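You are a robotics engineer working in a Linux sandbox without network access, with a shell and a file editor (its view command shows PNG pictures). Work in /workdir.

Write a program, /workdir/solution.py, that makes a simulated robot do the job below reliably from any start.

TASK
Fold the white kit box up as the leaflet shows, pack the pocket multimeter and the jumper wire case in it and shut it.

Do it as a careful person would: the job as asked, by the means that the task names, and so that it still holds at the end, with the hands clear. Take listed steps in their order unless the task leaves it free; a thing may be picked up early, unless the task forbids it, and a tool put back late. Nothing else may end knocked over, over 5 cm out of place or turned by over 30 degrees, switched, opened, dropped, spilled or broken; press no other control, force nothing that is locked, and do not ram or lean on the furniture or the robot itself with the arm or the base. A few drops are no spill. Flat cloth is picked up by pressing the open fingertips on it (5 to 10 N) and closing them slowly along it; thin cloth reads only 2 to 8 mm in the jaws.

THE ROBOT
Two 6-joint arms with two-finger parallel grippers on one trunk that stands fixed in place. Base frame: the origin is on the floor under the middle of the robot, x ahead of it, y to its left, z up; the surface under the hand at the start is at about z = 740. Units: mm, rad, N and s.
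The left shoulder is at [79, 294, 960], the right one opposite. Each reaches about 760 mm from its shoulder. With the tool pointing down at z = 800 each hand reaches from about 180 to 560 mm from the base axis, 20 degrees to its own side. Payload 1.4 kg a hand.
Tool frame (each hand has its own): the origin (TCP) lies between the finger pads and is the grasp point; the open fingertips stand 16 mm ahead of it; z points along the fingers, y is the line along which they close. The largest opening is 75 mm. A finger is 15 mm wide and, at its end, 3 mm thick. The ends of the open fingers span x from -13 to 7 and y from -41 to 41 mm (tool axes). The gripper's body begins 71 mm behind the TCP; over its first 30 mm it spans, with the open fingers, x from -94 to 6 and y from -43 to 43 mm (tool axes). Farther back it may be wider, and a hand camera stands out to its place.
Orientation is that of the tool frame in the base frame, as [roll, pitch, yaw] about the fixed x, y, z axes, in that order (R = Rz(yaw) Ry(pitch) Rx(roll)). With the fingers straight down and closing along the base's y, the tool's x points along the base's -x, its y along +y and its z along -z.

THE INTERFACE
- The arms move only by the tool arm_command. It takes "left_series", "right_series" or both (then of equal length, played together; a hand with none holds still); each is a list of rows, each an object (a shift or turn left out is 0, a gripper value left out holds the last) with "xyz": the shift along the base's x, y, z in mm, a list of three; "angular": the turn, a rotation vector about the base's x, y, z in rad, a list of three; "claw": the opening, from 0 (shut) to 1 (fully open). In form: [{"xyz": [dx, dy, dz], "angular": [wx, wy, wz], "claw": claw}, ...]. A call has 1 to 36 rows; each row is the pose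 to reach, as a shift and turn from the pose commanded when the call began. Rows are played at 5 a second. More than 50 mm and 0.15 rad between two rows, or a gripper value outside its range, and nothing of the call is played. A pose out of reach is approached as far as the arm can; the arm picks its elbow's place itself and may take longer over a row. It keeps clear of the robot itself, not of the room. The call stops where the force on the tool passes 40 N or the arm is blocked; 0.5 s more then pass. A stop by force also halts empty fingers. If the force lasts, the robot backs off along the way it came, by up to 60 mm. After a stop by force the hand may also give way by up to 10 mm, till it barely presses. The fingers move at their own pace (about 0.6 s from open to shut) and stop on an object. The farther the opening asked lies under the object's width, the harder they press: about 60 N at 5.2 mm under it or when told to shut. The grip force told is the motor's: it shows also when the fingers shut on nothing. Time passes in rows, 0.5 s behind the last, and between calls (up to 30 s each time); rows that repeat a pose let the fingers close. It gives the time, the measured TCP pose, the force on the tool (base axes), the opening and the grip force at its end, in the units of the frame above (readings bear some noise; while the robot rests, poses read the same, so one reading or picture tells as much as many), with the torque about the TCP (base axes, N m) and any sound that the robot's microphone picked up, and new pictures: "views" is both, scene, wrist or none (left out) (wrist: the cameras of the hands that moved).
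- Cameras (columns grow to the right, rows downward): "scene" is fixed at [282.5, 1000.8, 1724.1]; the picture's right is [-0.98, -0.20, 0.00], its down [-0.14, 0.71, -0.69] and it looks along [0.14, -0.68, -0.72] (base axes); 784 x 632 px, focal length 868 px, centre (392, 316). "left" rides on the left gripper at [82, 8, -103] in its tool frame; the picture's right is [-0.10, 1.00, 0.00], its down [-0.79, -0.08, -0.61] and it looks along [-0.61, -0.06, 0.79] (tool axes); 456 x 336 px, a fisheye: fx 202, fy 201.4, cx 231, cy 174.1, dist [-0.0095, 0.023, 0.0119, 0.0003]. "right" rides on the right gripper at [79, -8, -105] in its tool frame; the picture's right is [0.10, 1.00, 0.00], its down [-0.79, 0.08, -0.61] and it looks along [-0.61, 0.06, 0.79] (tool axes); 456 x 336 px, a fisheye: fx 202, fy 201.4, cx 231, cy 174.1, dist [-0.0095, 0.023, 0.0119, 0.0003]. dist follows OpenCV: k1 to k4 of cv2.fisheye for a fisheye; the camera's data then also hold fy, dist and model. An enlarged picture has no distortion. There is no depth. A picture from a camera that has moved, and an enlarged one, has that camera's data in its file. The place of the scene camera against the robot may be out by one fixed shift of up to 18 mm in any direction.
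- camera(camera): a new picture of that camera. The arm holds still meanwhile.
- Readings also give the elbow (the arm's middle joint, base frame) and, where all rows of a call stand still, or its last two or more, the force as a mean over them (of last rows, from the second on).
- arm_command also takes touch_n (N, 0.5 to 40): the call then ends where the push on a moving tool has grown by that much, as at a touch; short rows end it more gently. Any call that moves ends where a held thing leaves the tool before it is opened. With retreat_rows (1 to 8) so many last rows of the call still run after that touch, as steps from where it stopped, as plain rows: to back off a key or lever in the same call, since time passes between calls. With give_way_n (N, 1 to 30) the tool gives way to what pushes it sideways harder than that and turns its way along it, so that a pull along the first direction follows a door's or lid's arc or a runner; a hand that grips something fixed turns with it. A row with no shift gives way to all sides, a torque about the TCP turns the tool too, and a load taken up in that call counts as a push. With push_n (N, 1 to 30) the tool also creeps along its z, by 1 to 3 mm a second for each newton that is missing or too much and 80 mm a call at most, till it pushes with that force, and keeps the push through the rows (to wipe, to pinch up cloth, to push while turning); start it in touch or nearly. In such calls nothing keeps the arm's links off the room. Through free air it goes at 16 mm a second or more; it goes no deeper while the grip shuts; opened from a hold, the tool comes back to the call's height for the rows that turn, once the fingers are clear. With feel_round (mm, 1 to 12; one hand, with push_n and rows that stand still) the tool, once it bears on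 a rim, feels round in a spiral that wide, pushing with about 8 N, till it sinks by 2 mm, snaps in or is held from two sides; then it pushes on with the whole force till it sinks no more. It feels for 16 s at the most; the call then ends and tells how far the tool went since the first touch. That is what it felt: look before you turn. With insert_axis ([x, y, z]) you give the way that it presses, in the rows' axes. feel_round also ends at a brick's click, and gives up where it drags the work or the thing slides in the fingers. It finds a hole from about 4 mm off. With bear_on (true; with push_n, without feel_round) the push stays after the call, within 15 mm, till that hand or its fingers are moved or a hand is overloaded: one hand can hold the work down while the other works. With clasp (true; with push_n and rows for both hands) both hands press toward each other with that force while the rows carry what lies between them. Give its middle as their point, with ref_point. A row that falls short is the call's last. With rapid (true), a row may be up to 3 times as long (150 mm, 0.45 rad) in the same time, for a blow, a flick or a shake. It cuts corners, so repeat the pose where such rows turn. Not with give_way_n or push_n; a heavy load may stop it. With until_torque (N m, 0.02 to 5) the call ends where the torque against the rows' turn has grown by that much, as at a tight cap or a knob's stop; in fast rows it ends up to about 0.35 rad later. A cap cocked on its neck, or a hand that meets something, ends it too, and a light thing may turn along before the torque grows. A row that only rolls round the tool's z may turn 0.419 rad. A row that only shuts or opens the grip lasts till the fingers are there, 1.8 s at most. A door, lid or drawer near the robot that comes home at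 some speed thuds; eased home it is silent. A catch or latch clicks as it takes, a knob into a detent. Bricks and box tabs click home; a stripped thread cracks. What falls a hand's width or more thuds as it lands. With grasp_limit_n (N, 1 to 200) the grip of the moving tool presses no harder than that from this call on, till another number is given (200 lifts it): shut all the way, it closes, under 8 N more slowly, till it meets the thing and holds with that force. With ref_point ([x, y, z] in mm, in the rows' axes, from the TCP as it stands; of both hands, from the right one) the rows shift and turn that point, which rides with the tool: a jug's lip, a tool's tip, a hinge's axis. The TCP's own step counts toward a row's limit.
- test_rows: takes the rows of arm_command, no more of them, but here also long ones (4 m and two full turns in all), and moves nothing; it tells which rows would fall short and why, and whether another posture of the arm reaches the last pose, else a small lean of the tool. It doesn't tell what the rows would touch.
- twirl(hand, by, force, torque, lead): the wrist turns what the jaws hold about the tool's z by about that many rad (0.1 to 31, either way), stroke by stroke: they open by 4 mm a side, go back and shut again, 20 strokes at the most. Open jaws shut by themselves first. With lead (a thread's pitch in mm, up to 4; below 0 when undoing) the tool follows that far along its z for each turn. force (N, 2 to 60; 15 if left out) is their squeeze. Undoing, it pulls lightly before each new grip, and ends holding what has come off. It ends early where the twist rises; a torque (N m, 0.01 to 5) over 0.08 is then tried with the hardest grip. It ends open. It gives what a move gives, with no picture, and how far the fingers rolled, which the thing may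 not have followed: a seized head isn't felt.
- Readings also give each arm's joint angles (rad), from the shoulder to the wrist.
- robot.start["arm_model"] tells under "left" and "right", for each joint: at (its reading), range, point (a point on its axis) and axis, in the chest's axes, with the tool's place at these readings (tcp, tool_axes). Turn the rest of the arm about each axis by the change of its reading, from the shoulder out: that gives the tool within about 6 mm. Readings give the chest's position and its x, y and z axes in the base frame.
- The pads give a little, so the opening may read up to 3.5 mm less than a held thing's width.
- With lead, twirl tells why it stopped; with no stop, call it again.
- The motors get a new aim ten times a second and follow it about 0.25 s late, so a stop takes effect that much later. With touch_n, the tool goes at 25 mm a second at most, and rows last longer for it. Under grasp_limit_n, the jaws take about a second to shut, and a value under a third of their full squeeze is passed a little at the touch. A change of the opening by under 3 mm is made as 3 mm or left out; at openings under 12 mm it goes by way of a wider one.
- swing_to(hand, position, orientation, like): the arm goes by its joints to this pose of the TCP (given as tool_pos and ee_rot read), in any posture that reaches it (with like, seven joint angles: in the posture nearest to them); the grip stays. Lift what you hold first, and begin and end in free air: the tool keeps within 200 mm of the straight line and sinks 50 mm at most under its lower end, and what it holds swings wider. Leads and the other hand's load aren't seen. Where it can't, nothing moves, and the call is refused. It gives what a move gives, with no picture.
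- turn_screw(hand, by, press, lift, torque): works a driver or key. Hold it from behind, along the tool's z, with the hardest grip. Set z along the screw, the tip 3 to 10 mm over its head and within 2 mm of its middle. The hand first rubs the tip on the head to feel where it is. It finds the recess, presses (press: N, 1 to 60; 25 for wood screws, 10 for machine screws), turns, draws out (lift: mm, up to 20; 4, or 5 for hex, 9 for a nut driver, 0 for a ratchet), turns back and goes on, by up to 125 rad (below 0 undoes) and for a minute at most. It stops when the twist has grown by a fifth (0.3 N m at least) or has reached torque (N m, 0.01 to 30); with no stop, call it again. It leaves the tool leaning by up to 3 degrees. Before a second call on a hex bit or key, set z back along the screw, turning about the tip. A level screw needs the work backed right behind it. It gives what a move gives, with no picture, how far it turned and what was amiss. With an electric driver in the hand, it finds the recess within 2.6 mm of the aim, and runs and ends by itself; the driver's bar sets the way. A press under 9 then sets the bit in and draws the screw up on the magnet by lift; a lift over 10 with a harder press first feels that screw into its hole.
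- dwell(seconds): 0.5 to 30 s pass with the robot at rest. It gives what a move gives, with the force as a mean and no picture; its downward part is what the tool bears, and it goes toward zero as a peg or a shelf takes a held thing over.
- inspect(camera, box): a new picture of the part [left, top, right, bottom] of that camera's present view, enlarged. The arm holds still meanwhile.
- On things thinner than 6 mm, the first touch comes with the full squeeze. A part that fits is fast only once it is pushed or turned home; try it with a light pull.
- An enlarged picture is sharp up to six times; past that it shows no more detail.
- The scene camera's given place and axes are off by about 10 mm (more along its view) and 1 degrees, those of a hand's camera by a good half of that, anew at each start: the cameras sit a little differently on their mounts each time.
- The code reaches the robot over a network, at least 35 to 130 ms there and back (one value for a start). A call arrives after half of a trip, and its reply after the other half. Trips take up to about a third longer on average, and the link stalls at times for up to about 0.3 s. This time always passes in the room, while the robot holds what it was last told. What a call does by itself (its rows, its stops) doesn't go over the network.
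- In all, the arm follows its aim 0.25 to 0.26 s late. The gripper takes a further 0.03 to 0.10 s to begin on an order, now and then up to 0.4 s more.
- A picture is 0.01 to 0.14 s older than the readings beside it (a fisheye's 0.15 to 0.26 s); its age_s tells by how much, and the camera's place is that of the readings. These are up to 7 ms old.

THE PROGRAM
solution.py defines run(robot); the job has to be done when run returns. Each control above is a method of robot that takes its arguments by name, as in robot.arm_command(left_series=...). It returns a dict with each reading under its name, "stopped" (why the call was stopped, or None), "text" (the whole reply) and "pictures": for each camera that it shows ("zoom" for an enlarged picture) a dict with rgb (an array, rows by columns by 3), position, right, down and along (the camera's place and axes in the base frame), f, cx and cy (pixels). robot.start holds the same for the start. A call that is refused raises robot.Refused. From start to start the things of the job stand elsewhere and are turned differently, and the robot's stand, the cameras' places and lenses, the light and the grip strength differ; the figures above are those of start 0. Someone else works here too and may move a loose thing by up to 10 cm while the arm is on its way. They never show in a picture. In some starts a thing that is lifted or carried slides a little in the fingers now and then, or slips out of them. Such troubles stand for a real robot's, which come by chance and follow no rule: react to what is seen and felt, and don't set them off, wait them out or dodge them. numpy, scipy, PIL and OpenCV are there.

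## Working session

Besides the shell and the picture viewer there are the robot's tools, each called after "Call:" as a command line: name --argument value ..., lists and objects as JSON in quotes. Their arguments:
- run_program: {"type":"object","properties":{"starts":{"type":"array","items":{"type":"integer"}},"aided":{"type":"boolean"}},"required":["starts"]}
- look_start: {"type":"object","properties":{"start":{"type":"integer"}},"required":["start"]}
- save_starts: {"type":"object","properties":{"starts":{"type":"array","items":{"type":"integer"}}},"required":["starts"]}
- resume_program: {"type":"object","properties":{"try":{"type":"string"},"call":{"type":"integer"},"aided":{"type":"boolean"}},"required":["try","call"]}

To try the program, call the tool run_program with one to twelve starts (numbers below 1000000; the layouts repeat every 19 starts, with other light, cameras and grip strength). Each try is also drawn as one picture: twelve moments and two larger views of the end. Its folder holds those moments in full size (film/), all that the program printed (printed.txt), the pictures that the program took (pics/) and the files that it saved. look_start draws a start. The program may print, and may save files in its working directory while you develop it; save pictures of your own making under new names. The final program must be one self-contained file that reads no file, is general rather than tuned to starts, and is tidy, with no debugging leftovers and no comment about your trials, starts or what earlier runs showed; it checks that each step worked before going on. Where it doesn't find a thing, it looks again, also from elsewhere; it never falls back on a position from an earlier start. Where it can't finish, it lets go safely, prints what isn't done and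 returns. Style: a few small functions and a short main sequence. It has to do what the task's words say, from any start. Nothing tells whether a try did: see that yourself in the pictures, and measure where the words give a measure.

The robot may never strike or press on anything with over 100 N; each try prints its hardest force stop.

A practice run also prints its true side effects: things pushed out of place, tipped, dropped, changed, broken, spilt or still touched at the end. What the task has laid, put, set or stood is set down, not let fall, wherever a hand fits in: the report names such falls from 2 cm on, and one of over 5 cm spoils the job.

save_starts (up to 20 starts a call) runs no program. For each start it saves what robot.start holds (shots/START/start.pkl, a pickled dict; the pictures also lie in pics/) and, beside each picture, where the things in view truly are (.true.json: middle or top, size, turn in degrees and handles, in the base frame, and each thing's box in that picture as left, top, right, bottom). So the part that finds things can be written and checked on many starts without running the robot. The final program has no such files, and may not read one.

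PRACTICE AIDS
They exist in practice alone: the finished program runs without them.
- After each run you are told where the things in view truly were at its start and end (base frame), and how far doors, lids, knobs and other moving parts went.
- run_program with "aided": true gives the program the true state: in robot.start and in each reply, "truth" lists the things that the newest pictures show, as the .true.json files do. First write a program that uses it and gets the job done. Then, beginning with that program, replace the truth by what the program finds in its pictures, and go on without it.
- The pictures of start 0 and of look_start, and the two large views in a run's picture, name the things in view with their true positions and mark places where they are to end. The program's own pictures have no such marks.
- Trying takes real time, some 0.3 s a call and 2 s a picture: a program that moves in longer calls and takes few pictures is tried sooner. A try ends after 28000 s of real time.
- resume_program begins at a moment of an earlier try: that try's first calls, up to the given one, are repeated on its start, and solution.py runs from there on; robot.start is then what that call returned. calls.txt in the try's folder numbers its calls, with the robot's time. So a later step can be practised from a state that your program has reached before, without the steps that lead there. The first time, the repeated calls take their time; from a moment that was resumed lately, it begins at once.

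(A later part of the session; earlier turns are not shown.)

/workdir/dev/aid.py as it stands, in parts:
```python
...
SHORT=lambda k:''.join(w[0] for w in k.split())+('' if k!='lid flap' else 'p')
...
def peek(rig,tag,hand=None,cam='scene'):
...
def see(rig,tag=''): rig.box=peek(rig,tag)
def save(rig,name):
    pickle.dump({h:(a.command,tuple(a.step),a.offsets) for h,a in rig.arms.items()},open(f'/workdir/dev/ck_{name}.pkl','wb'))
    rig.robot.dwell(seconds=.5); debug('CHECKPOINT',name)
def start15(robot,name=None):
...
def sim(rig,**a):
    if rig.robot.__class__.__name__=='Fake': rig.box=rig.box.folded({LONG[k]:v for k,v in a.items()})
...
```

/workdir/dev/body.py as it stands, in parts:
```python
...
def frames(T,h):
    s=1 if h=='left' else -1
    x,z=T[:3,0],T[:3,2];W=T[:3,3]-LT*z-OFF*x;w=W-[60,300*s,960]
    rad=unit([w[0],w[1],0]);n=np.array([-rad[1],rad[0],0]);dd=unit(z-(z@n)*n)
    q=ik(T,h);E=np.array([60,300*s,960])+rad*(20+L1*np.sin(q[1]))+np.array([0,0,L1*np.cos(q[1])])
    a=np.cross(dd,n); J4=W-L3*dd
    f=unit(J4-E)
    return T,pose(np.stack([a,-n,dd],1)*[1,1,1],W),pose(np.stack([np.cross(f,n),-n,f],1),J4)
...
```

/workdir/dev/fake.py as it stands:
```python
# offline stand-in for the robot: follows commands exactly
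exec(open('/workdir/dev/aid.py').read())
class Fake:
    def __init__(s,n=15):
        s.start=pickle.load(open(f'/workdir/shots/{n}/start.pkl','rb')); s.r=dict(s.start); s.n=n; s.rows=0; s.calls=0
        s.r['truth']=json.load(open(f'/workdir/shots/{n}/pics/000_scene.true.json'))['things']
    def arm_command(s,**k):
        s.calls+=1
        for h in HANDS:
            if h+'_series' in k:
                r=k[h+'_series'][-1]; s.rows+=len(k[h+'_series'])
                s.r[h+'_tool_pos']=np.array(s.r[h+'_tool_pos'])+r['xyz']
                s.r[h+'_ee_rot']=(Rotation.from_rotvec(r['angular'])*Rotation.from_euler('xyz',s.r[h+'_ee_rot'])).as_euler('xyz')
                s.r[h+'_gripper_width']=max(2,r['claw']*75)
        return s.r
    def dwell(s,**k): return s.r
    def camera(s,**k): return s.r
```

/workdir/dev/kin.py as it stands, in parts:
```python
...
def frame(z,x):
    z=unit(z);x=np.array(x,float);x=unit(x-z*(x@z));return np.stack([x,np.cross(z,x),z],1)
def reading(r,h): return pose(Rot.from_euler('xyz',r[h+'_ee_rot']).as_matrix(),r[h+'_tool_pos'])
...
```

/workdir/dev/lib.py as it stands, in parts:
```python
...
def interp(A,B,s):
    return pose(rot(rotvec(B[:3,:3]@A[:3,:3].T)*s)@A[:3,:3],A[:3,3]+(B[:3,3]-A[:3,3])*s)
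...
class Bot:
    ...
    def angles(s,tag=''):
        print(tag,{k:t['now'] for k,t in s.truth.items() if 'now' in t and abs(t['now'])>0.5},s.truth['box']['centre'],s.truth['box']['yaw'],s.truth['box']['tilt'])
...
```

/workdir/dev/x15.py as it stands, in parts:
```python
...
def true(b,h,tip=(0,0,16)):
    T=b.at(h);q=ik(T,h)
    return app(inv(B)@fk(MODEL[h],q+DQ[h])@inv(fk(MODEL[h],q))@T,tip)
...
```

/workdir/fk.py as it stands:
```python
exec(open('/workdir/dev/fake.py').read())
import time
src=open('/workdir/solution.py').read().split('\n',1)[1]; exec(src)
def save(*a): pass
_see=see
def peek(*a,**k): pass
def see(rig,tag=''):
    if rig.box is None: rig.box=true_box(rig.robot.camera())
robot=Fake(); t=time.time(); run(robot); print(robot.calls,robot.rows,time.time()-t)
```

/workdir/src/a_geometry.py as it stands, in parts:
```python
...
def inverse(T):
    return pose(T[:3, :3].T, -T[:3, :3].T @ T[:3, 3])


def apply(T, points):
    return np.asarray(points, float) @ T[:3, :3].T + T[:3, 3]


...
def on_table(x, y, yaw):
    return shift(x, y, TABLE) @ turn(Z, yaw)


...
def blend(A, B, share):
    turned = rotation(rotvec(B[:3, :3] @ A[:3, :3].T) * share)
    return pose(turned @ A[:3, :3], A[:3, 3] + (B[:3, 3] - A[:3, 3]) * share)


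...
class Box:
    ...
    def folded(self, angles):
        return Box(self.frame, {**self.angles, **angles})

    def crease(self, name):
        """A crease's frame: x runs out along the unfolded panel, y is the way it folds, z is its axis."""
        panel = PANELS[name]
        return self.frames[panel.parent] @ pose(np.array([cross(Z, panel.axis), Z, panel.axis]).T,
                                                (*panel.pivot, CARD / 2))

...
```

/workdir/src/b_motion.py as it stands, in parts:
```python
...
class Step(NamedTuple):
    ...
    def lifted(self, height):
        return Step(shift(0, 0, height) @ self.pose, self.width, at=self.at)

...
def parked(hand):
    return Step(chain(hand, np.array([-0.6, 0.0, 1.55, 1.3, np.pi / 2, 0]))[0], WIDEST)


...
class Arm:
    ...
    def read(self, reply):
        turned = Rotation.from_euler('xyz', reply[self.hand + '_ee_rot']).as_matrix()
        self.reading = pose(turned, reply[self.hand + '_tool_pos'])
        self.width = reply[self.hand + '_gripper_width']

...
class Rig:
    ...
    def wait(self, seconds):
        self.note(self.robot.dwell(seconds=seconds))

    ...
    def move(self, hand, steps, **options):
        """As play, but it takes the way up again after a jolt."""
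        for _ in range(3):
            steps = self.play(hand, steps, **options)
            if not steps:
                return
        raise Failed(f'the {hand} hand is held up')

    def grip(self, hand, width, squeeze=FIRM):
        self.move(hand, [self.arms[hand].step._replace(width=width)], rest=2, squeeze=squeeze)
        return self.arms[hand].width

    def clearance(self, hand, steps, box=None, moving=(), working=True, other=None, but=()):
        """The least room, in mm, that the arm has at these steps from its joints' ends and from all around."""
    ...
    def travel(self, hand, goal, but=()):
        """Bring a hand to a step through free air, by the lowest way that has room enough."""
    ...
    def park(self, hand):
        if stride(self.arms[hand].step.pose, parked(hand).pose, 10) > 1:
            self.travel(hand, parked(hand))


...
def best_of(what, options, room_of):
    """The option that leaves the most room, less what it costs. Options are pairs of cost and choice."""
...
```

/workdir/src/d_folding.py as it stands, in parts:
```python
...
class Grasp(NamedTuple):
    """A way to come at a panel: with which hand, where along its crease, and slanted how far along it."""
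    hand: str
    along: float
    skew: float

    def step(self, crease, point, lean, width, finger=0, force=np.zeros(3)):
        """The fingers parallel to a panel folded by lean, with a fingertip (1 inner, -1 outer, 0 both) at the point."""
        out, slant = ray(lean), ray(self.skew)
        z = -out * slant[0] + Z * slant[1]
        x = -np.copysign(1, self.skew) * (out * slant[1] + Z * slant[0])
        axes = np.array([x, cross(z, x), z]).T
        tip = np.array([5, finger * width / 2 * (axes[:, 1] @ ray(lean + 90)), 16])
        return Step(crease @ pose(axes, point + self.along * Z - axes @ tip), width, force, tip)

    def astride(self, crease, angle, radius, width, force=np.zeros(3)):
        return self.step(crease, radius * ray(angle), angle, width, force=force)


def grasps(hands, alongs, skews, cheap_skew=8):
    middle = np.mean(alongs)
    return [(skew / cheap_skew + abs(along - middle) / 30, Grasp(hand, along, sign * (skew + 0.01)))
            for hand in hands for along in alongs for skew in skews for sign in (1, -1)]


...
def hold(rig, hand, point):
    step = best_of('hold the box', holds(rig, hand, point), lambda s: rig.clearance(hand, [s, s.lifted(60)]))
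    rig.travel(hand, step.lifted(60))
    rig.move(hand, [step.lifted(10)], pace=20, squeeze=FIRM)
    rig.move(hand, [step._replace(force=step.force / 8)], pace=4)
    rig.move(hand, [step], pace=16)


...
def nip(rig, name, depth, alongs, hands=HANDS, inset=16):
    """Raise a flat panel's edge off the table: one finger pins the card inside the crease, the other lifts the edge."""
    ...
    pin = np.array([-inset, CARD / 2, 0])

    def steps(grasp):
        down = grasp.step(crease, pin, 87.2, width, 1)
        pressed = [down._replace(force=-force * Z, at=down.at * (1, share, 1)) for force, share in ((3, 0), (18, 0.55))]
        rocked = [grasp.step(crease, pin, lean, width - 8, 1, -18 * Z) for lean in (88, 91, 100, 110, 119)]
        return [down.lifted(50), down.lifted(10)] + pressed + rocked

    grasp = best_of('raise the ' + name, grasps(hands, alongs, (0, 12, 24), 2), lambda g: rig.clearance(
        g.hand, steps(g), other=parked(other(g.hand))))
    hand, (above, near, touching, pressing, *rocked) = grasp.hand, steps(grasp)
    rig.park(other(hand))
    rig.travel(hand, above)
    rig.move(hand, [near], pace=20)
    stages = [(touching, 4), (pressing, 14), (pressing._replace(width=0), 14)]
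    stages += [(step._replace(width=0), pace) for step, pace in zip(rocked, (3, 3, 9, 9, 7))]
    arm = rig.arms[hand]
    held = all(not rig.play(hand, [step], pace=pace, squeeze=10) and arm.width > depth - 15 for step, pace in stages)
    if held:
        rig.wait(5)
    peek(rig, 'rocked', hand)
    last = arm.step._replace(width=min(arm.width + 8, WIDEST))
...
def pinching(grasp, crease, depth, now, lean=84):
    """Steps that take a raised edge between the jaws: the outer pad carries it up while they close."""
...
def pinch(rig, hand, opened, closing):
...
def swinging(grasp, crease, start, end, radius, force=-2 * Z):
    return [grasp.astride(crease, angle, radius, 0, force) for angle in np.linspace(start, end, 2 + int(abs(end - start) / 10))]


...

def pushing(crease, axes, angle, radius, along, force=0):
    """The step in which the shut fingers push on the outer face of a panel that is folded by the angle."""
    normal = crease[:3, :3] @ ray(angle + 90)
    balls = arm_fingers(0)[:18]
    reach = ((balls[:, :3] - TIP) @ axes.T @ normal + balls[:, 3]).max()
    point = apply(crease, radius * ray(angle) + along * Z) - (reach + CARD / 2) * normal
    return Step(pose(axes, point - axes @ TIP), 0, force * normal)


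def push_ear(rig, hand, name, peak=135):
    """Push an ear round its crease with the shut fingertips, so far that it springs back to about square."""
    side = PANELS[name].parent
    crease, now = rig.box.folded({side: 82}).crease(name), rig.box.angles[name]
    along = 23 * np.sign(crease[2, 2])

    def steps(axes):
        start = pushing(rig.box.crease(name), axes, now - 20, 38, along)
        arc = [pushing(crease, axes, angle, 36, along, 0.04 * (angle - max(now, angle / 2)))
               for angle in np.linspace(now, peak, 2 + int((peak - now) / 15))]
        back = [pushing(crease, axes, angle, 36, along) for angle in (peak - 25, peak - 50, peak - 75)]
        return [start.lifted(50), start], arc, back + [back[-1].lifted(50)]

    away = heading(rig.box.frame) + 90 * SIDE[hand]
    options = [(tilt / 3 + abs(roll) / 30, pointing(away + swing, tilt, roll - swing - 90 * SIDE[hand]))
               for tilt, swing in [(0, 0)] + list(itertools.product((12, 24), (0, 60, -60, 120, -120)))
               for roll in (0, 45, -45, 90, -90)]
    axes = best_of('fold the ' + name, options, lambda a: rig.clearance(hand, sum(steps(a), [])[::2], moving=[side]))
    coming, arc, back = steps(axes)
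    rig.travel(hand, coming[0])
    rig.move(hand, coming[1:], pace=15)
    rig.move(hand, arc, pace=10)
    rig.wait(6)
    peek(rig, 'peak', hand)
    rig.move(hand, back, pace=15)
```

View /workdir/m.png

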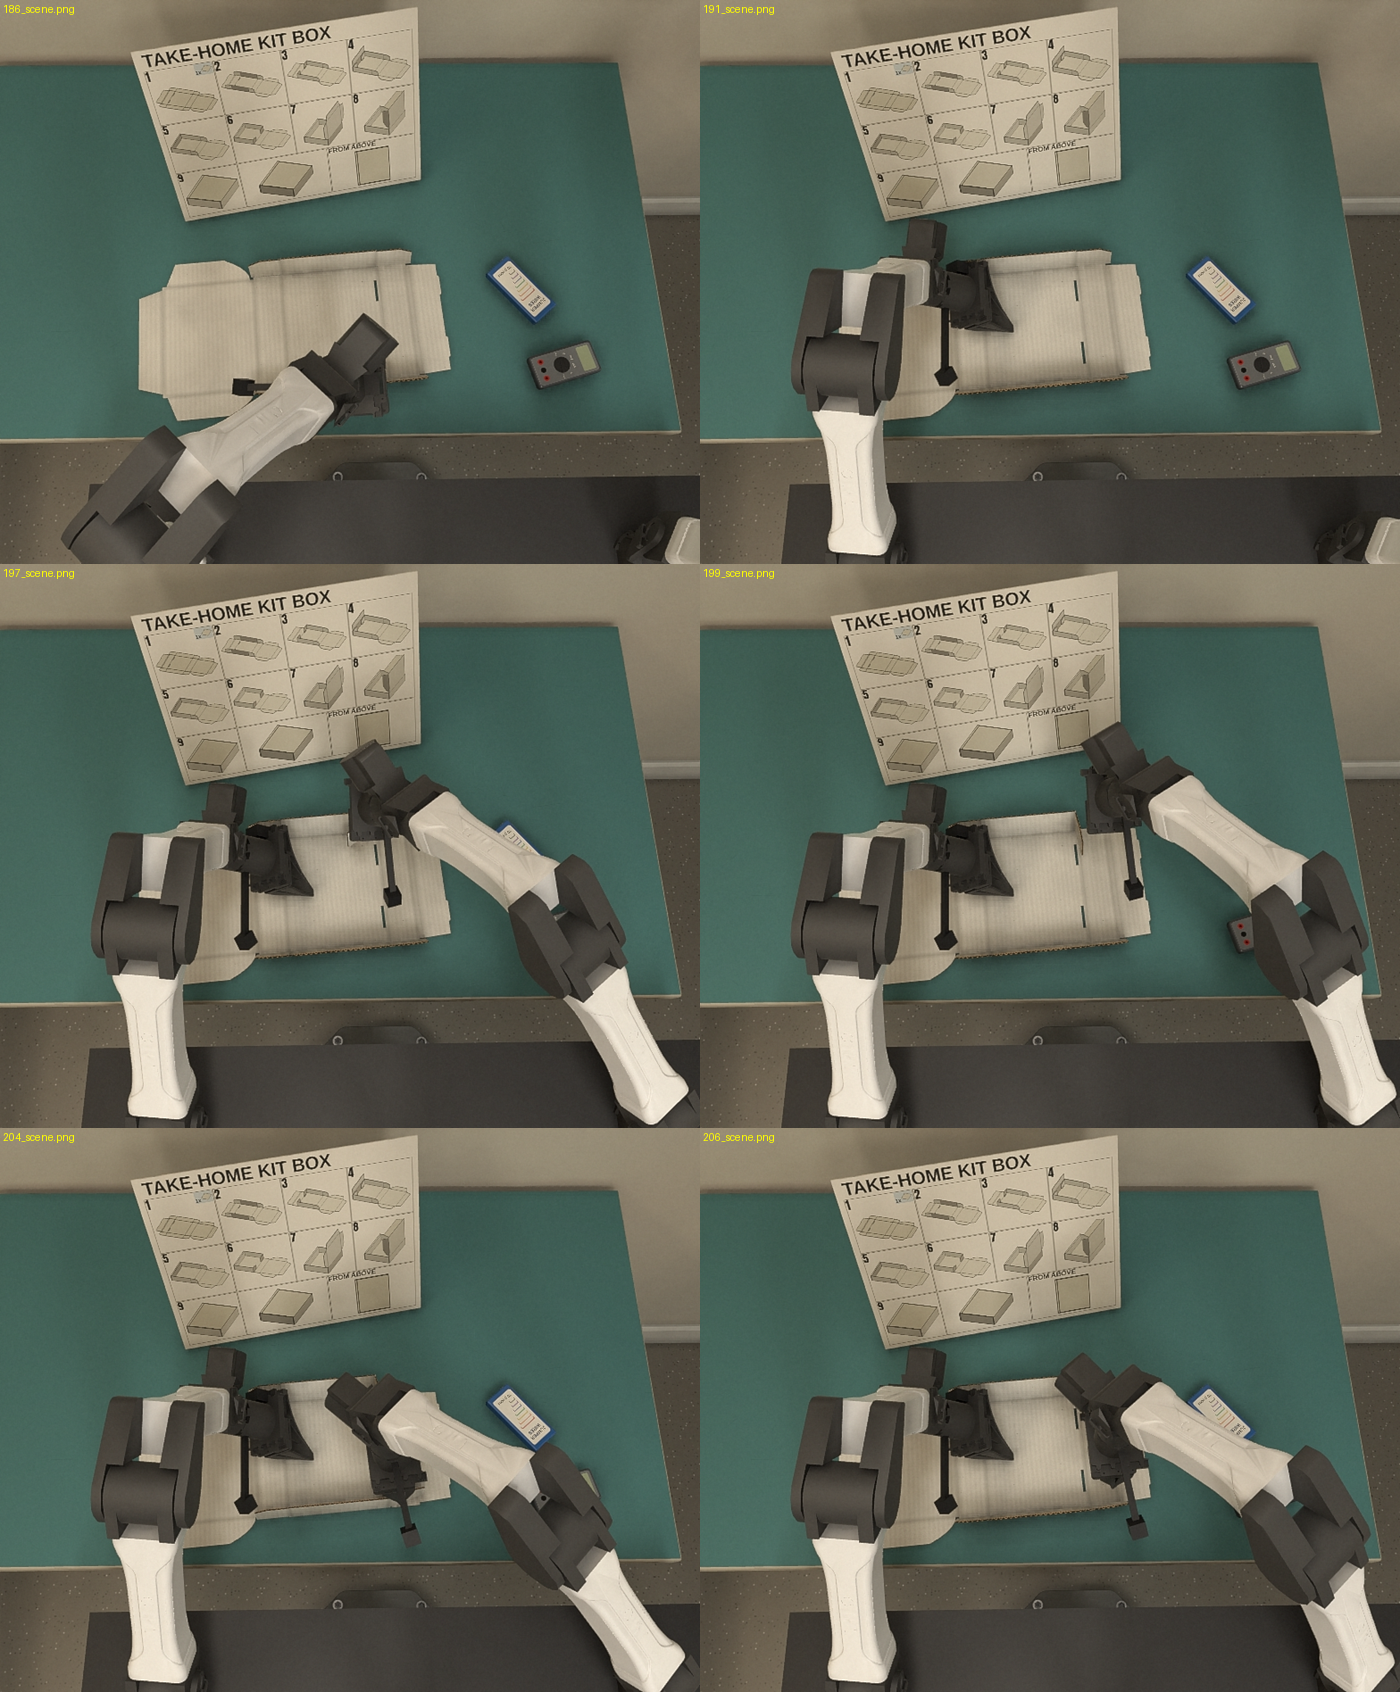

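```bash
cd /workdir && python - <<'E'
exec(open('/workdir/dev/aid.py').read())
for n in ('parked','sides'):
    d=pickle.load(open(f'dev/ck_{n}.pkl','rb'))
    for h,(c,s,o) in d.items(): print(n,h,c[:3,3],s[0][:3,3],np.degrees(o))
E
python - <<'E'
s=open('/workdir/src/d_folding.py').read()
s=s.replace("""    rig.move(hand, coming[1:], pace=15)
    rig.move(hand, arc, pace=10)
""","""    peek(rig, 'above', hand, None)
    rig.move(hand, coming[1:], pace=15)
    peek(rig, 'down', hand, None)
    for st in arc[::2]:
        rig.move(hand, [st], pace=10)
        peek(rig, 'arc', hand, None)
""")
open('/workdir/src/d_folding.py','w').write(s)
E
cat > solution.py <<'E'
exec(open('/workdir/dev/aid.py').read())
def run(robot):
    rig=start15(robot,'sides'); sim(rig,rs=75,ls=75)
    for h in HANDS: print(h,rig.arms[h].reading[:3,3]-rig.arms[h].command[:3,3])
    hold(rig,'left',(0,35)); see(rig,'held')
    for name in ('left front ear',):
        push_ear(rig,'right',name); see(rig,'-->'); sim(rig,**{SHORT(name):75})
    save(rig,'ears')
E
```

```text
parked left [ 299.8  461.8 1046.7] [ 299.4  463.8 1046.3] [ 0.   0.5 -0.5  0.3 -0.7 -5. ]
parked right [ 307.7 -458.5 1046.6] [ 299.4 -463.8 1046.3] [-1.2  2.2 -2.6  3.6  0.2 -3.4]
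sides left [290.  105.4 835.4] [293.  103.8 835. ] [ 0.   0.5 -0.5  0.3 -0.7 -5. ]
sides right [ 307.7 -458.5 1046.6] [ 299.4 -463.8 1046.3] [-1.2  2.2 -2.6  3.6  0.2 -3.4]
```

Call:
resume_program --try "035_start15" --call 151 --aided true

```text
start 15: the program ran to its end; ended at 371 s after 18 calls; force stops 0; side effects: kit box is still touched; picture: runs/037_start15/film.png
truly, at the start (base frame, mm): white kit box middle [408.0, 105.0, 741.0], turned 5.0 degrees; pocket multimeter middle [339.0, -268.0, 751.0], turned -165.0 degrees; white kit box inside top [408.0, 107.0, 743.0], turned 5.0 degrees; jumper wire case middle [467.0, -211.0, 749.0], turned 131.0 degrees; white kit box inner wall middle [421.0, -53.0, 741.0], turned to 0.0 degrees (shut 90.0, open 0.0); white kit box wall top middle [419.0, -26.0, 741.0], turned to -0.0 degrees (shut 90.0, open 0.0); white kit box left front ear middle [297.0, -12.0, 741.0], turned to -0.0 degrees (shut 90.0, open 0.0); white kit box lid flap middle [383.0, 405.0, 741.0], turned to 0.0 degrees (shut 90.0, open 0.0); white kit box front wall middle [417.0, 0.0, 741.0], turned to -0.0 degrees (shut 90.0, open 0.0); white kit box left lid wing middle [281.0, 304.0, 741.0], turned to 0.0 degrees (shut 90.0, open 0.0); white kit box lid middle [391.0, 310.0, 741.0], turned to 0.0 degrees (shut 90.0, open 0.0); white kit box right front ear middle [537.0, 8.0, 741.0], turned to -0.0 degrees (shut 90.0, open 0.0); white kit box left back ear middle [280.0, 200.0, 741.0], turned to 0.0 degrees (shut 90.0, open 0.0); white kit box left side middle [288.0, 95.0, 741.0], turned to 0.0 degrees (shut 90.0, open 0.0); white kit box right lid wing middle [501.0, 322.0, 741.0], turned to 0.0 degrees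 (shut 90.0, open 0.0); white kit box back wall middle [399.0, 210.0, 741.0], turned to -0.0 degrees (shut 90.0, open 0.0)
truly, at the end (base frame, mm): white kit box middle [411.0, 101.0, 741.0], turned 5.0 degrees; pocket multimeter middle [339.0, -268.0, 751.0], turned -165.0 degrees; white kit box inside top [411.0, 103.0, 743.0], turned 5.0 degrees; jumper wire case middle [467.0, -211.0, 749.0], turned 131.0 degrees; white kit box back wall middle [402.0, 206.0, 741.0], turned to 0.2 degrees (shut 90.0, open 0.0); white kit box left front ear middle [317.0, -15.0, 764.0], turned to -0.7 degrees (shut 90.0, open 0.0); white kit box left side middle [309.0, 92.0, 764.0], turned to 74.9 degrees (shut 90.0, open 0.0); white kit box right side middle [513.0, 110.0, 764.0], turned to 75.4 degrees (shut 90.0, open 0.0); white kit box left back ear middle [300.0, 197.0, 764.0], turned to 0.2 degrees (shut 90.0, open 0.0); white kit box front wall middle [420.0, -4.0, 742.0], turned to -0.0 degrees (shut 90.0, open 0.0); white kit box right back ear middle [504.0, 214.0, 764.0], turned to 0.0 degrees (shut 90.0, open 0.0); white kit box wall top middle [422.0, -31.0, 742.0], turned to -0.1 degrees (shut 90.0, open 0.0); white kit box inner wall middle [424.0, -57.0, 742.0], turned to 1.1 degrees (shut 90.0, open 0.0); white kit box lid middle [394.0, 306.0, 742.0], turned to -0.2 degrees (shut 90.0, open 0.0); white kit box right front ear middle [522.0, 3.0, 764.0], turned to -0.0 degrees (shut 90.0, open 0.0); white kit box left lid wing middle [284.0, 299.0, 742.0], turned to 0.3 degrees (shut 90.0, open 0.0)
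truly, parts that move: white kit box inner wall turns from 90 (shut) to 0 (open) degrees: 0 at the start, 0 to 1.1 on the way, 1.1 at the end; white kit box wall top turns from 90 (shut) to 0 (open) degrees: -0 at the start, -0.1 to 0.6 on the way, -0.1 at the end; white kit box left front ear turns from 90 (shut) to 0 (open) degrees: -0 at the start, -0.7 to 14 on the way, -0.7 at the end; white kit box lid flap turns from 90 (shut) to 0 (open) degrees: 0 at the start, 0 to 0 on the way, 0 at the end; white kit box front wall turns from 90 (shut) to 0 (open) degrees: -0 at the start, -2.2 to 0.3 on the way, -0 at the end; white kit box left lid wing turns from 90 (shut) to 0 (open) degrees: 0 at the start, 0 to 0.3 on the way, 0.3 at the end; white kit box lid turns from 90 (shut) to 0 (open) degrees: 0 at the start, -0.2 to 0 on the way, -0.2 at the end; white kit box right front ear turns from 90 (shut) to 0 (open) degrees: -0 at the start, -0 to -0 on the way, -0 at the end
[335.6] start 411,101,4.9 rs=75 ls=75
left [-0.6  2.3 -0.9]
right [ 2.2  1.8 -0.4]
plan hold the box z[0.06, -0.7, -0.71] x[-1.0, -0.08, -0.0] 24.6 right back ear
[346.5] held 411,101,4.9 rs=75 ls=75
plan fold the left front ear z[0.0, 0.0, -1.0] x[-1.0, -0.09, -0.0] 22.2 stand
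[352.8] above 411,101,4.9 rs=75 ls=75| r [-145.3 -105.4 65.6][-145.3 -105.4 65.6] e[-1.9 0.3 1.2][ 0.1 -0.2 -0.2] w0.0 F[0 1 1]
[354.2] down 411,101,4.9 rs=75 ls=75| r [-142.8 -103.8 19.7][-142.8 -103.8 19.7] e[0.7 1.8 5.2][ 0.2 -0.1 -0.4] w0.0 F[1 1 3]
[355.2] arc 411,101,4.9 rs=75 ls=75| r [-130.6 -109.2 24.7][-130.6 -109.2 24.7] e[-2.4 4.8 3.5][0.7 0.3 0.4] w0.0 F[-2 -1 1]
[356.4] arc 411,101,4.9 rs=75 ls=75| r [-109.5 -113.2 27.7][-109.5 -113.2 27.7] e[-2.4 6.7 3.5][1.1 0.4 0.1] w0.0 F[-3 -2 1]
[357.5] arc 411,101,4.9 rs=75 ls=75| r [-106.2 -114.4 30.3][-106.2 -114.4 30.3] e[-21.4 -3.4 2.5][-1.2 4.3 0.4] w0.0 F[-5 -1 0]
[358.9] arc 411,101,4.9 rs=75 ls=75| r [-101.1 -107.2 35.2][-101.1 -107.2 35.2] e[-28.7 -19.2 5.2][-4. 6.5 0.6] w0.0 F[-6 -8 2]
[360.1] arc 411,101,4.9 rs=75 ls=75| r [-103.3 -95.4 39.9][-103.3 -95.4 39.9] e[-30.3 -25.9 9.8][-5.8 7.1 0.5] w0.0 F[ -5 -10 4]
[366.7] peak 411,101,4.9 rs=75 ls=99 lfe=14 iw=1| r [-103.2 -95. 40.2][-103.2 -95. 40.2] e[-30.2 -25.6 10.1][-5.8 7. 0.5] w0.0 F[-2 -7 4]
[369.3] --> 411,101,4.9 rs=75 ls=75 iw=1
CHECKPOINT ears
```

```bash
cd /workdir && python - <<'E'
s=open('src/d_folding.py').read()
s=s[:s.index('def pushing(')]
s=s.replace('''    """A way to come at a panel: with which hand, where along its crease, and slanted how far along it."""
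    hand: str
    along: float
    skew: float
''','''    """A way to come at a panel: with which hand, where along its crease, slanted how far and which way round."""
    hand: str
    along: float
    skew: float
    flip: int
''')
s=s.replace("x = -np.copysign(1, self.skew) * (out * slant[1] + Z * slant[0])","x = self.flip * (out * slant[1] + Z * slant[0])")
s=s.replace("tip = np.array([5, finger * width / 2","tip = np.array([np.interp(x @ out, (-0.1, 0.1), (5, -8)) if abs(self.skew) < 45 else -1.5, finger * width / 2")
s=s.replace("Grasp(hand, along, sign * (skew + 0.01)))","Grasp(hand, along, sign * skew, -sign))")
s+='''def twisting(grasp, crease, now, start, peak, radius):
    """Steps that take a panel between the jaws from the end of its crease, and roll it round that."""
    opened = grasp.step(crease, radius * ray(now), start, 44)
    over = swinging(grasp, crease, start, peak, radius, 0 * Z)
    back = swinging(grasp, crease, peak, 0.58 * peak, radius, 0 * Z)
    loose = back[-1]._replace(width=24)
    return [opened.back(55), opened], over, back, [loose, loose.back(55)]


def twist(rig, hand, name, options, steps, moving):
    choice = best_of('fold the ' + name, options, lambda c: rig.clearance(hand, sum(steps(c), [])[::2], moving=moving))
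    coming, over, back, leaving = steps(choice)
    rig.travel(hand, coming[0])
    rig.move(hand, coming[1:], pace=15)
    rig.move(hand, over[:1], pace=5, rest=3, squeeze=FIRM)
    peek(rig, 'gripped', hand)
    rig.move(hand, over[1:], pace=25)
    rig.wait(6)
    peek(rig, 'peak', hand)
    rig.move(hand, back, pace=25)
    rig.move(hand, leaving[:1], rest=2)
    rig.move(hand, leaving[1:], pace=20)


def fold_ear(rig, hand, name, peak=138):
    side, now = PANELS[name].parent, rig.box.angles[name]
    up = np.sign(rig.box.crease(name)[2, 2])

    def steps(choice):
        grasp, upright, ahead = choice
        return twisting(grasp, rig.box.folded({side: upright}).crease(name), now, now + ahead, peak, 34)

    options = [(abs(slant) / 5 + abs(upright - 78) + ahead / 4, (Grasp(hand, 22 * up, -up * (90 + slant), flip), upright, ahead))
               for slant in (0, -15, 15) for flip in (1, -1) for upright in (70, 78, 85) for ahead in (0, 20, 40)]
    twist(rig, hand, name, options, steps, [side])
'''
open('src/d_folding.py','w').write(s)
E
cat > solution.py <<'E'
exec(open('/workdir/dev/aid.py').read())
def run(robot):
    rig=start15(robot,'sides'); sim(rig,rs=75,ls=75)
    hold(rig,'left',(0,35)); see(rig,'held')
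    for name in ('right front ear','left front ear'):
        fold_ear(rig,'right',name); see(rig,'-->'); sim(rig,**{SHORT(name):75})
    save(rig,'ears')
E
python fk.py
```

```text
plan hold the box z[0.06, -0.7, -0.71] x[-1.0, -0.08, -0.0] 25.2 right back ear
plan fold the right front ear right -22.0 90.0 1 78 0 -31.5 jointsTraceback (most recent call last):
  File "/workdir/fk.py", line 9, in <module>
    robot=Fake(); t=time.time(); run(robot); print(robot.calls,robot.rows,time.time()-t)
                                 ~~~^^^^^^^
  File "<string>", line 5, in run
  File "/workdir/src/d_folding.py", line 183, in fold_ear
    twist(rig, hand, name, options, steps, [side])
    ~~~~~^^^^^^^^^^^^^^^^^^^^^^^^^^^^^^^^^^^^^^^^^
  File "/workdir/src/d_folding.py", line 159, in twist
    choice = best_of('fold the ' + name, options, lambda c: rig.clearance(hand, sum(steps(c), [])[::2], moving=moving))
  File "/workdir/src/b_motion.py", line 196, in best_of
    raise Failed(f'no room to {what}')
Failed: no room to fold the right front ear
```

```bash
cd /workdir && python - <<'E'
import json,pickle
for n in range(19):
    T={}
    for c in ('scene','left','right'):
        for t in json.load(open(f'shots/{n}/pics/000_{c}.true.json'))['things']: T[t['name']]=t
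    b=T['white kit box']
    print(n,b['centre'][:2],b['yaw'],[(k[:4],v['centre'][:2],v['yaw']) for k,v in T.items() if 'white' not in k])
E
ls *.png; cat rectall.py | head -30
```

```text
0 [355.0, 145.0] 22.0 [('pock', [308.0, -149.0], 38.0), ('jump', [461.0, -93.0], -78.0)]
1 [266.0, 37.0] -2.0 [('pock', [323.0, -246.0], -104.0), ('jump', [484.0, -216.0], -145.0)]
2 [298.0, 143.0] 2.0 [('pock', [252.0, -182.0], -140.0), ('jump', [410.0, -170.0], -52.0)]
3 [498.0, 268.0] -15.0 [('pock', [415.0, -128.0], -148.0), ('jump', [549.0, -12.0], 157.0)]
4 [493.0, 102.0] 22.0 [('pock', [454.0, -315.0], 154.0), ('jump', [720.0, -138.0], 144.0)]
5 [305.0, 24.0] 3.0 [('pock', [419.0, -316.0], -54.0), ('jump', [489.0, -167.0], -86.0)]
6 [284.0, 235.0] 7.0 [('pock', [552.0, -140.0], 7.0), ('jump', [320.0, -125.0], -85.0)]
7 [277.0, 149.0] 8.0 [('pock', [248.0, -201.0], -151.0), ('jump', [556.0, -142.0], 11.0)]
8 [370.0, 169.0] -31.0 [('pock', [262.0, -174.0], -84.0), ('jump', [541.0, -139.0], 62.0)]
9 [429.0, -24.0] -28.0 [('pock', [461.0, -344.0], -59.0), ('jump', [648.0, -174.0], 82.0)]
10 [316.0, 71.0] 11.0 [('pock', [384.0, -183.0], -14.0), ('jump', [508.0, -180.0], -176.0)]
11 [464.0, 100.0] 12.0 [('pock', [320.0, -214.0], 155.0), ('jump', [519.0, -261.0], -142.0)]
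12 [396.0, 5.0] -17.0 [('pock', [362.0, -304.0], 4.0), ('jump', [537.0, -260.0], -156.0)]
13 [428.0, 15.0] -30.0 [('pock', [447.0, -311.0], 134.0), ('jump', [578.0, -216.0], 90.0)]
14 [322.0, 163.0] 22.0 [('pock', [340.0, -173.0], 18.0), ('jump', [517.0, -74.0], -178.0), ('leaf', [614.0, 230.0], -97.0)]
15 [408.0, 105.0] 5.0 [('pock', [339.0, -268.0], -165.0), ('jump', [467.0, -211.0], 131.0)]
16 [308.0, -52.0] 7.0 [('pock', [347.0, -291.0], -169.0), ('jump', [559.0, -181.0], 60.0)]
17 [331.0, 142.0] 9.0 [('pock', [457.0, -237.0], 149.0), ('jump', [509.0, -82.0], -50.0)]
18 [392.0, 61.0] 28.0 [('pock', [352.0, -264.0], -126.0), ('jump', [526.0, -334.0], 82.0)]
all_scene.png
m.png
m2.png
rect.png
import json,numpy as np,cv2,sys
sys.path.insert(0,'dev')
from model import *
ims=[]
S=.5
xs=np.arange(900,50,-1/S); ys=np.arange(700,-560,-1/S)
for s in range(19):
    c=json.load(open(f'shots/{s}/pics/000_scene.json')); im=cv2.imread(f'shots/{s}/pics/000_scene.png')
    Y,X=np.meshgrid(ys,xs)
    P=np.stack([X,Y,0*X+741],-1)-c['position']
    z=P@c['along'];x=P@c['right']/z*c['f']+c['cx'];y=P@c['down']/z*c['f']+c['cy']
    o=cv2.remap(im,x.astype('f4'),y.astype('f4'),cv2.INTER_LINEAR)
    px=lambda x,y:(int((700-y)*S),int((900-x)*S))
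    for x in range(100,900,100): cv2.line(o,px(x,700),px(x,-560),(0,255,255) if x==500 else (90,160,160),1)
    for y in range(-500,700,100): cv2.line(o,px(900,y),px(50,y),(0,255,255) if y==0 else (90,160,160),1)
    th={t['name']:t for cc in ('scene','left','right') for t in json.load(open(f'shots/{s}/pics/000_{cc}.true.json'))['things']}
    b=th['white kit box'];B=pose(rot([0,0,np.radians(b['yaw'])]),b['centre'])
    for e in edges(8): cv2.circle(o,px(*app(B,[*e[1],0])[:2]),1,(0,0,255),-1)
    cv2.putText(o,str(s),(5,25),0,.9,(255,255,255),2)
    ims.append(o)
ims.append(ims[0]*0);ims.append(ims[0]*0)
cv2.imwrite('m.png',np.vstack([np.hstack(ims[i:i+3]) for i in range(0,12,3)]))
cv2.imwrite('m2.png',np.vstack([np.hstack(ims[i:i+3]) for i in range(12,21,3)]))
```

```bash
cd /workdir && cat >> src/d_folding.py <<'E'


def carry(rig, name, goal, hands=HANDS):
    """Take the box by a standing wall and slide it to the goal."""
    angle = rig.box.angles[name]
    way = [Box(blend(rig.box.frame, goal, share), rig.box.angles) for share in np.linspace(0, 1, 5)]

    def steps(grasp):
        return [grasp.astride(box.crease(name), angle, 25, 0) for box in way]

    def room(grasp):
        first, *_, last = steps(grasp)
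        return min(rig.clearance(grasp.hand, [step._replace(width=44), step.back(50)], box, [name],
                                 other=parked(other(grasp.hand))) for step, box in ((first, way[0]), (last, way[-1])))

    grasp = best_of('move the box', grasps(hands, (-35, 0, 35), (0, 15, 25, 35)), room)
    hand, (first, *rest) = grasp.hand, steps(grasp)
    rig.park(other(hand))
    rig.travel(hand, first._replace(width=44).back(50))
    rig.move(hand, [first._replace(width=44)], pace=15)
    rig.grip(hand, 0)
    rig.move(hand, rest, pace=12, rest=1)
    rig.grip(hand, 30)
    rig.move(hand, [rig.arms[hand].step.back(50)], pace=20)
    rig.box = way[-1]
E
cat > solution.py <<'E'
exec(open('/workdir/dev/aid.py').read())
def run(robot):
    rig=start15(robot,'sides'); sim(rig,rs=75,ls=75)
    carry(rig,'right side',on_table(350,95,0)); see(rig,'carried')
    hold(rig,'left',(0,35)); see(rig,'held')
    for name in ('right front ear','left front ear'):
        fold_ear(rig,'right',name); see(rig,'-->'); sim(rig,**{SHORT(name):75})
    save(rig,'ears')
E
python fk.py
```

```text
plan move the box left 0 35 -1 29.4 joints
plan hold the box z[0.0, -0.71, -0.71] x[-1.0, -0.0, -0.0] 25.2 right back ear
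plan fold the right front ear right -22.0 75.0 1 85 0 10.0 arm
plan fold the left front ear right 22.0 -75.0 1 78 40 12.2 stand
25 238 0.6581382751464844
```

Call:
resume_program --try "035_start15" --call 151 --aided true

```text
start 15: the program ran to its end; ended at 415 s after 37 calls; force stops 0; side effects: kit box is still touched; picture: runs/038_start15/film.png
truly, at the start (base frame, mm): white kit box middle [408.0, 105.0, 741.0], turned 5.0 degrees; pocket multimeter middle [339.0, -268.0, 751.0], turned -165.0 degrees; white kit box inside top [408.0, 107.0, 743.0], turned 5.0 degrees; jumper wire case middle [467.0, -211.0, 749.0], turned 131.0 degrees; white kit box inner wall middle [421.0, -53.0, 741.0], turned to 0.0 degrees (shut 90.0, open 0.0); white kit box wall top middle [419.0, -26.0, 741.0], turned to -0.0 degrees (shut 90.0, open 0.0); white kit box left front ear middle [297.0, -12.0, 741.0], turned to -0.0 degrees (shut 90.0, open 0.0); white kit box lid flap middle [383.0, 405.0, 741.0], turned to 0.0 degrees (shut 90.0, open 0.0); white kit box front wall middle [417.0, 0.0, 741.0], turned to -0.0 degrees (shut 90.0, open 0.0); white kit box left lid wing middle [281.0, 304.0, 741.0], turned to 0.0 degrees (shut 90.0, open 0.0); white kit box lid middle [391.0, 310.0, 741.0], turned to 0.0 degrees (shut 90.0, open 0.0); white kit box right front ear middle [537.0, 8.0, 741.0], turned to -0.0 degrees (shut 90.0, open 0.0); white kit box left back ear middle [280.0, 200.0, 741.0], turned to 0.0 degrees (shut 90.0, open 0.0); white kit box left side middle [288.0, 95.0, 741.0], turned to 0.0 degrees (shut 90.0, open 0.0); white kit box right lid wing middle [501.0, 322.0, 741.0], turned to 0.0 degrees (shut 90.0, open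 0.0); white kit box back wall middle [399.0, 210.0, 741.0], turned to -0.0 degrees (shut 90.0, open 0.0)
truly, at the end (base frame, mm): white kit box middle [360.0, 96.0, 741.0], turned 0.0 degrees; pocket multimeter middle [339.0, -268.0, 751.0], turned -165.0 degrees; white kit box inside top [360.0, 97.0, 743.0], turned 0.0 degrees; jumper wire case middle [467.0, -211.0, 749.0], turned 131.0 degrees; white kit box back wall middle [360.0, 201.0, 741.0], turned to 0.2 degrees (shut 90.0, open 0.0); white kit box left front ear middle [285.0, 12.0, 772.0], turned to 79.5 degrees (shut 90.0, open 0.0); white kit box left side middle [257.0, 96.0, 764.0], turned to 75.1 degrees (shut 90.0, open 0.0); white kit box right side middle [462.0, 96.0, 764.0], turned to 76.4 degrees (shut 90.0, open 0.0); white kit box left back ear middle [258.0, 200.0, 764.0], turned to 0.2 degrees (shut 90.0, open 0.0); white kit box front wall middle [360.0, -10.0, 742.0], turned to 0.2 degrees (shut 90.0, open 0.0); white kit box right back ear middle [462.0, 200.0, 764.0], turned to 0.0 degrees (shut 90.0, open 0.0); white kit box wall top middle [360.0, -36.0, 742.0], turned to -0.1 degrees (shut 90.0, open 0.0); white kit box inner wall middle [360.0, -63.0, 742.0], turned to -0.0 degrees (shut 90.0, open 0.0); white kit box right front ear middle [434.0, 13.0, 771.0], turned to 80.5 degrees (shut 90.0, open 0.0); white kit box lid middle [360.0, 301.0, 742.0], turned to -0.2 degrees (shut 90.0, open 0.0); white kit box left lid wing middle [250.0, 304.0, 742.0], turned to 0.3 degrees (shut 90.0, open 0.0)
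truly, parts that move: white kit box inner wall turns from 90 (shut) to 0 (open) degrees: 0 at the start, 0 to 0 on the way, -0 at the end; white kit box wall top turns from 90 (shut) to 0 (open) degrees: -0 at the start, -0.1 to -0 on the way, -0.1 at the end; white kit box left front ear turns from 90 (shut) to 0 (open) degrees: -0 at the start, -0 to 135.7 on the way, 79.5 at the end; white kit box lid flap turns from 90 (shut) to 0 (open) degrees: 0 at the start, 0 to 0 on the way, 0 at the end; white kit box front wall turns from 90 (shut) to 0 (open) degrees: -0 at the start, -0 to 0.3 on the way, 0.2 at the end; white kit box left lid wing turns from 90 (shut) to 0 (open) degrees: 0 at the start, 0 to 0.3 on the way, 0.3 at the end; white kit box lid turns from 90 (shut) to 0 (open) degrees: 0 at the start, -0.2 to 0 on the way, -0.2 at the end; white kit box right front ear turns from 90 (shut) to 0 (open) degrees: -0 at the start, -0 to 138.3 on the way, 80.5 at the end
[335.6] start 411,101,4.9 rs=75 ls=75
plan move the box left 0 35 -1 30.8 joints
[346.1] carried 360,96,-0.2 rs=76 ls=75
plan hold the box z[-0.0, -0.71, -0.71] x[-1.0, 0.0, 0.0] 23.3 right back ear
[353.7] held 360,96,-0.2 rs=76 ls=75
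plan fold the right front ear right -22.0 75.0 1 85 0 9.9 arm
[363.1] gripped 360,96,-0.0 rs=84 ls=75| r [ 97. -119.1 22.2][ 99.2 -119.1 22. ] e[-0.1 -0.4 0.3][0. 0. 0.] w2.2 F[0 0 0]
[379.3] peak 360,96,0.0 rs=85 ls=75 rfe=138| r [ 70.2 -48.6 24.8][ 68.5 -50. 25. ] e[-1.7 -0.9 0.8][ 0.7 0.9 -0.4] w2.2 F[ 2 -2 2]
[386.4] --> 360,96,0.0 rs=76 ls=75 rfe=80
plan fold the left front ear right 22.0 -75.0 1 78 40 22.2 stand
[393.1] gripped 360,96,0.0 rs=76 ls=76 rfe=80 lfe=41| r [-79.5 -98.4 29.8][-81.2 -99.8 29.4] e[3.6 0.2 1.3][ 0.3 -0.9 0.3] w2.2 F[ 0 -2 0]
[406.3] peak 360,96,0.0 rs=76 ls=76 rfe=80 lfe=136| r [-82. -49. 28.7][-80.4 -50.5 29. ] e[2.3 7.3 0.6][ 1.6 -1. -2. ] w2.2 F[0 0 0]
[413.5] --> 360,96,0.1 rs=76 ls=75 rfe=80 lfe=80
CHECKPOINT ears
```

```bash
cd /workdir && tail -1 runs/038_start15/calls.txt && python - <<'E'
s=open('src/d_folding.py').read()
s=s.replace('''    grasp = best_of('raise the ' + name, grasps(hands, alongs, (0, 12, 24), 2), lambda g: rig.clearance(
        g.hand, steps(g), other=parked(other(g.hand))))
    hand, (above, near, touching, pressing, *rocked) = grasp.hand, steps(grasp)
    rig.park(other(hand))
''','''    grasp = best_of('raise the ' + name, grasps(hands, alongs, (0, 12, 24), 2), lambda g: rig.clearance(
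        g.hand, steps(g), other=parked(other(g.hand)) if len(hands) > 1 else None))
    hand, (above, near, touching, pressing, *rocked) = grasp.hand, steps(grasp)
    if len(hands) > 1:
        rig.park(other(hand))
''')
s+='''

def rolled(box, wall, top):
    """The box with its front wall at one angle, and another shared by the two creases at that wall's top."""
    return box.folded({'front wall': wall, 'wall top': top / 2, 'inner wall': top / 2})


def raise_front(rig):
    """Take the inner wall by its edge and draw the front wall up against the ears."""
    box, crease = rig.box, rig.box.crease('wall top')
    edge = apply(inverse(crease) @ box.frames['inner wall'], (0, -179, CARD / 2))
    now, depth = np.degrees(np.arctan2(edge[1], edge[0])), np.hypot(*edge[:2])

    def steps(grasp):
        opened, closing, radius = pinching(grasp, crease, depth, now)

        def at(wall, top, force):
            return grasp.astride(rolled(box, wall, top).crease('inner wall'), top / 2, radius - 3, 0, force)

        up = [at(wall, 80 - wall * 0.55, wall / 16 * box.frame[:3, :3] @ (0, ray(wall)[1], ray(wall)[0]))
              for wall in np.linspace(0, 92, 8)]
        return opened, closing, up, [at(70, 28, 0 * Z), at(54, 26, 0 * Z)]

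    grasp = best_of('raise the front wall', grasps(['right'], (-15, 0, 15), (0, 15, 25)), lambda g: rig.clearance(
        'right', sum(steps(g), [])[::2], moving=['front wall']))
    opened, closing, up, back = steps(grasp)
    pinch(rig, 'right', opened, closing)
    rig.move('right', up, pace=12)
    rig.wait(6)
    peek(rig, 'peak', 'right')
    rig.move('right', back, pace=12)
    rig.grip('right', 30)
    rig.move('right', [rig.arms['right'].step.back(50)], pace=20)


def roll_over(rig):
    """One finger rolls the inner wall over the ears, the other backs the front wall; then they squeeze both."""
    crease = rig.box.crease('front wall')
    start = apply(inverse(rig.box.frame) @ rig.box.frames['inner wall'], (0, -179, 0))[1] - 22

    def steps(grasp):
        def at(y, z, width, ahead=0, down=0):
            force = rig.box.frame[:3, :3] @ (0, ahead, -down)
            return grasp.step(crease, np.array([-81.6 - y, z - CARD / 2, 0]), 90, width, 1, force)

        coming = [at(start, 120, 60), at(start, 68, 60)]
        over = [at(-105, 70, 60, 3), at(-88, 72, 60, 5), at(-70, 70, 60, 6, 3), at(-56, 60, 56, 5, 6),
                at(-51, 48, 50, 3, 8), at(-52, 36, 42, 3, 8), at(-54, 24, 34, 4, 5), at(-56, 14, 31, 6, 2)]
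        return coming, over, [at(-72, 14, 11, 10)._replace(width=0)]

    grasp = best_of('roll the wall over', grasps(['right'], (0,), (0, 12, 24), 3), lambda g: rig.clearance(
        'right', sum(steps(g), []), moving=['front wall']))
    coming, over, squeezing = steps(grasp)
    rig.travel('right', coming[0])
    rig.move('right', coming[1:], pace=20)
    for st in over:
        rig.move('right', [st], pace=8)
        peek(rig, 'over', 'right')
    rig.move('right', squeezing, pace=4, rest=4)
    print(rig.reply['text'])
    peek(rig, 'squeezed', 'right')
    rig.wait(4)
    loose = rig.arms['right'].step.lifted(0)._replace(width=50)
    rig.move('right', [loose], rest=3)
    rig.move('right', [loose.lifted(70)], pace=20)
'''
open('src/d_folding.py','w').write(s)
E
cat > solution.py <<'E'
exec(open('/workdir/dev/aid.py').read())
def run(robot):
    rig=start15(robot,'ears'); sim(rig,rs=75,ls=75,lfe=80,rfe=80)
    if robot.__class__.__name__=='Fake': rig.box=Box(on_table(360,96,0),rig.box.angles)
    for k in range(5):
        if rig.box.angles['wall top']+rig.box.angles['inner wall']>14: break
        ok=nip(rig,'wall top',50.5,(-15,0,15),['right']); see(rig,f'--> {ok}'); sim(rig,wt=10,iw=10)
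    raise_front(rig); see(rig,'==>'); sim(rig,fw=52,wt=12,iw=12)
    save(rig,'front')
    roll_over(rig); see(rig,'==>')
    save(rig,'rolled')
E
python fk.py | grep -v '^[a-z_]*:' | cut -c1-150 | head -20
```

```text
188 414.7 s dwell
plan raise the wall top right 15 -12 1 28.0 stand
plan raise the front wall right 0 -25 1 -12.4 jointsTraceback (most recent call last):
  File "/workdir/fk.py", line 9, in <module>
    robot=Fake(); t=time.time(); run(robot); print(robot.calls,robot.rows,time.time()-t)
                                 ~~~^^^^^^^
  File "<string>", line 7, in run
  File "/workdir/src/d_folding.py", line 233, in raise_front
    grasp = best_of('raise the front wall', grasps(['right'], (-15, 0, 15), (0, 15, 25)), lambda g: rig.clearance(
        'right', sum(steps(g), [])[::2], moving=['front wall']))
  File "/workdir/src/b_motion.py", line 196, in best_of
    raise Failed(f'no room to {what}')
Failed: no room to raise the front wall
```

```bash
cd /workdir && python - <<'E'
s=open('src/d_folding.py').read()
s=s.replace("at(wall, 80 - wall * 0.55, wall / 16","at(wall, 82 - wall * 0.8, wall / 16").replace("[at(70, 28, 0 * Z), at(54, 26, 0 * Z)]","[at(70, 14, 0 * Z), at(54, 14, 0 * Z)]")
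open('src/d_folding.py','w').write(s)
E
python fk.py | grep -v '^[a-z_]*:' | cut -c1-150 | grep plan
```

```text
plan raise the wall top right 15 -12 1 28.0 stand
plan raise the front wall right 15 0 1 24.8 joints
plan roll the wall over right 0 -12 1 33.1 right front ear
```

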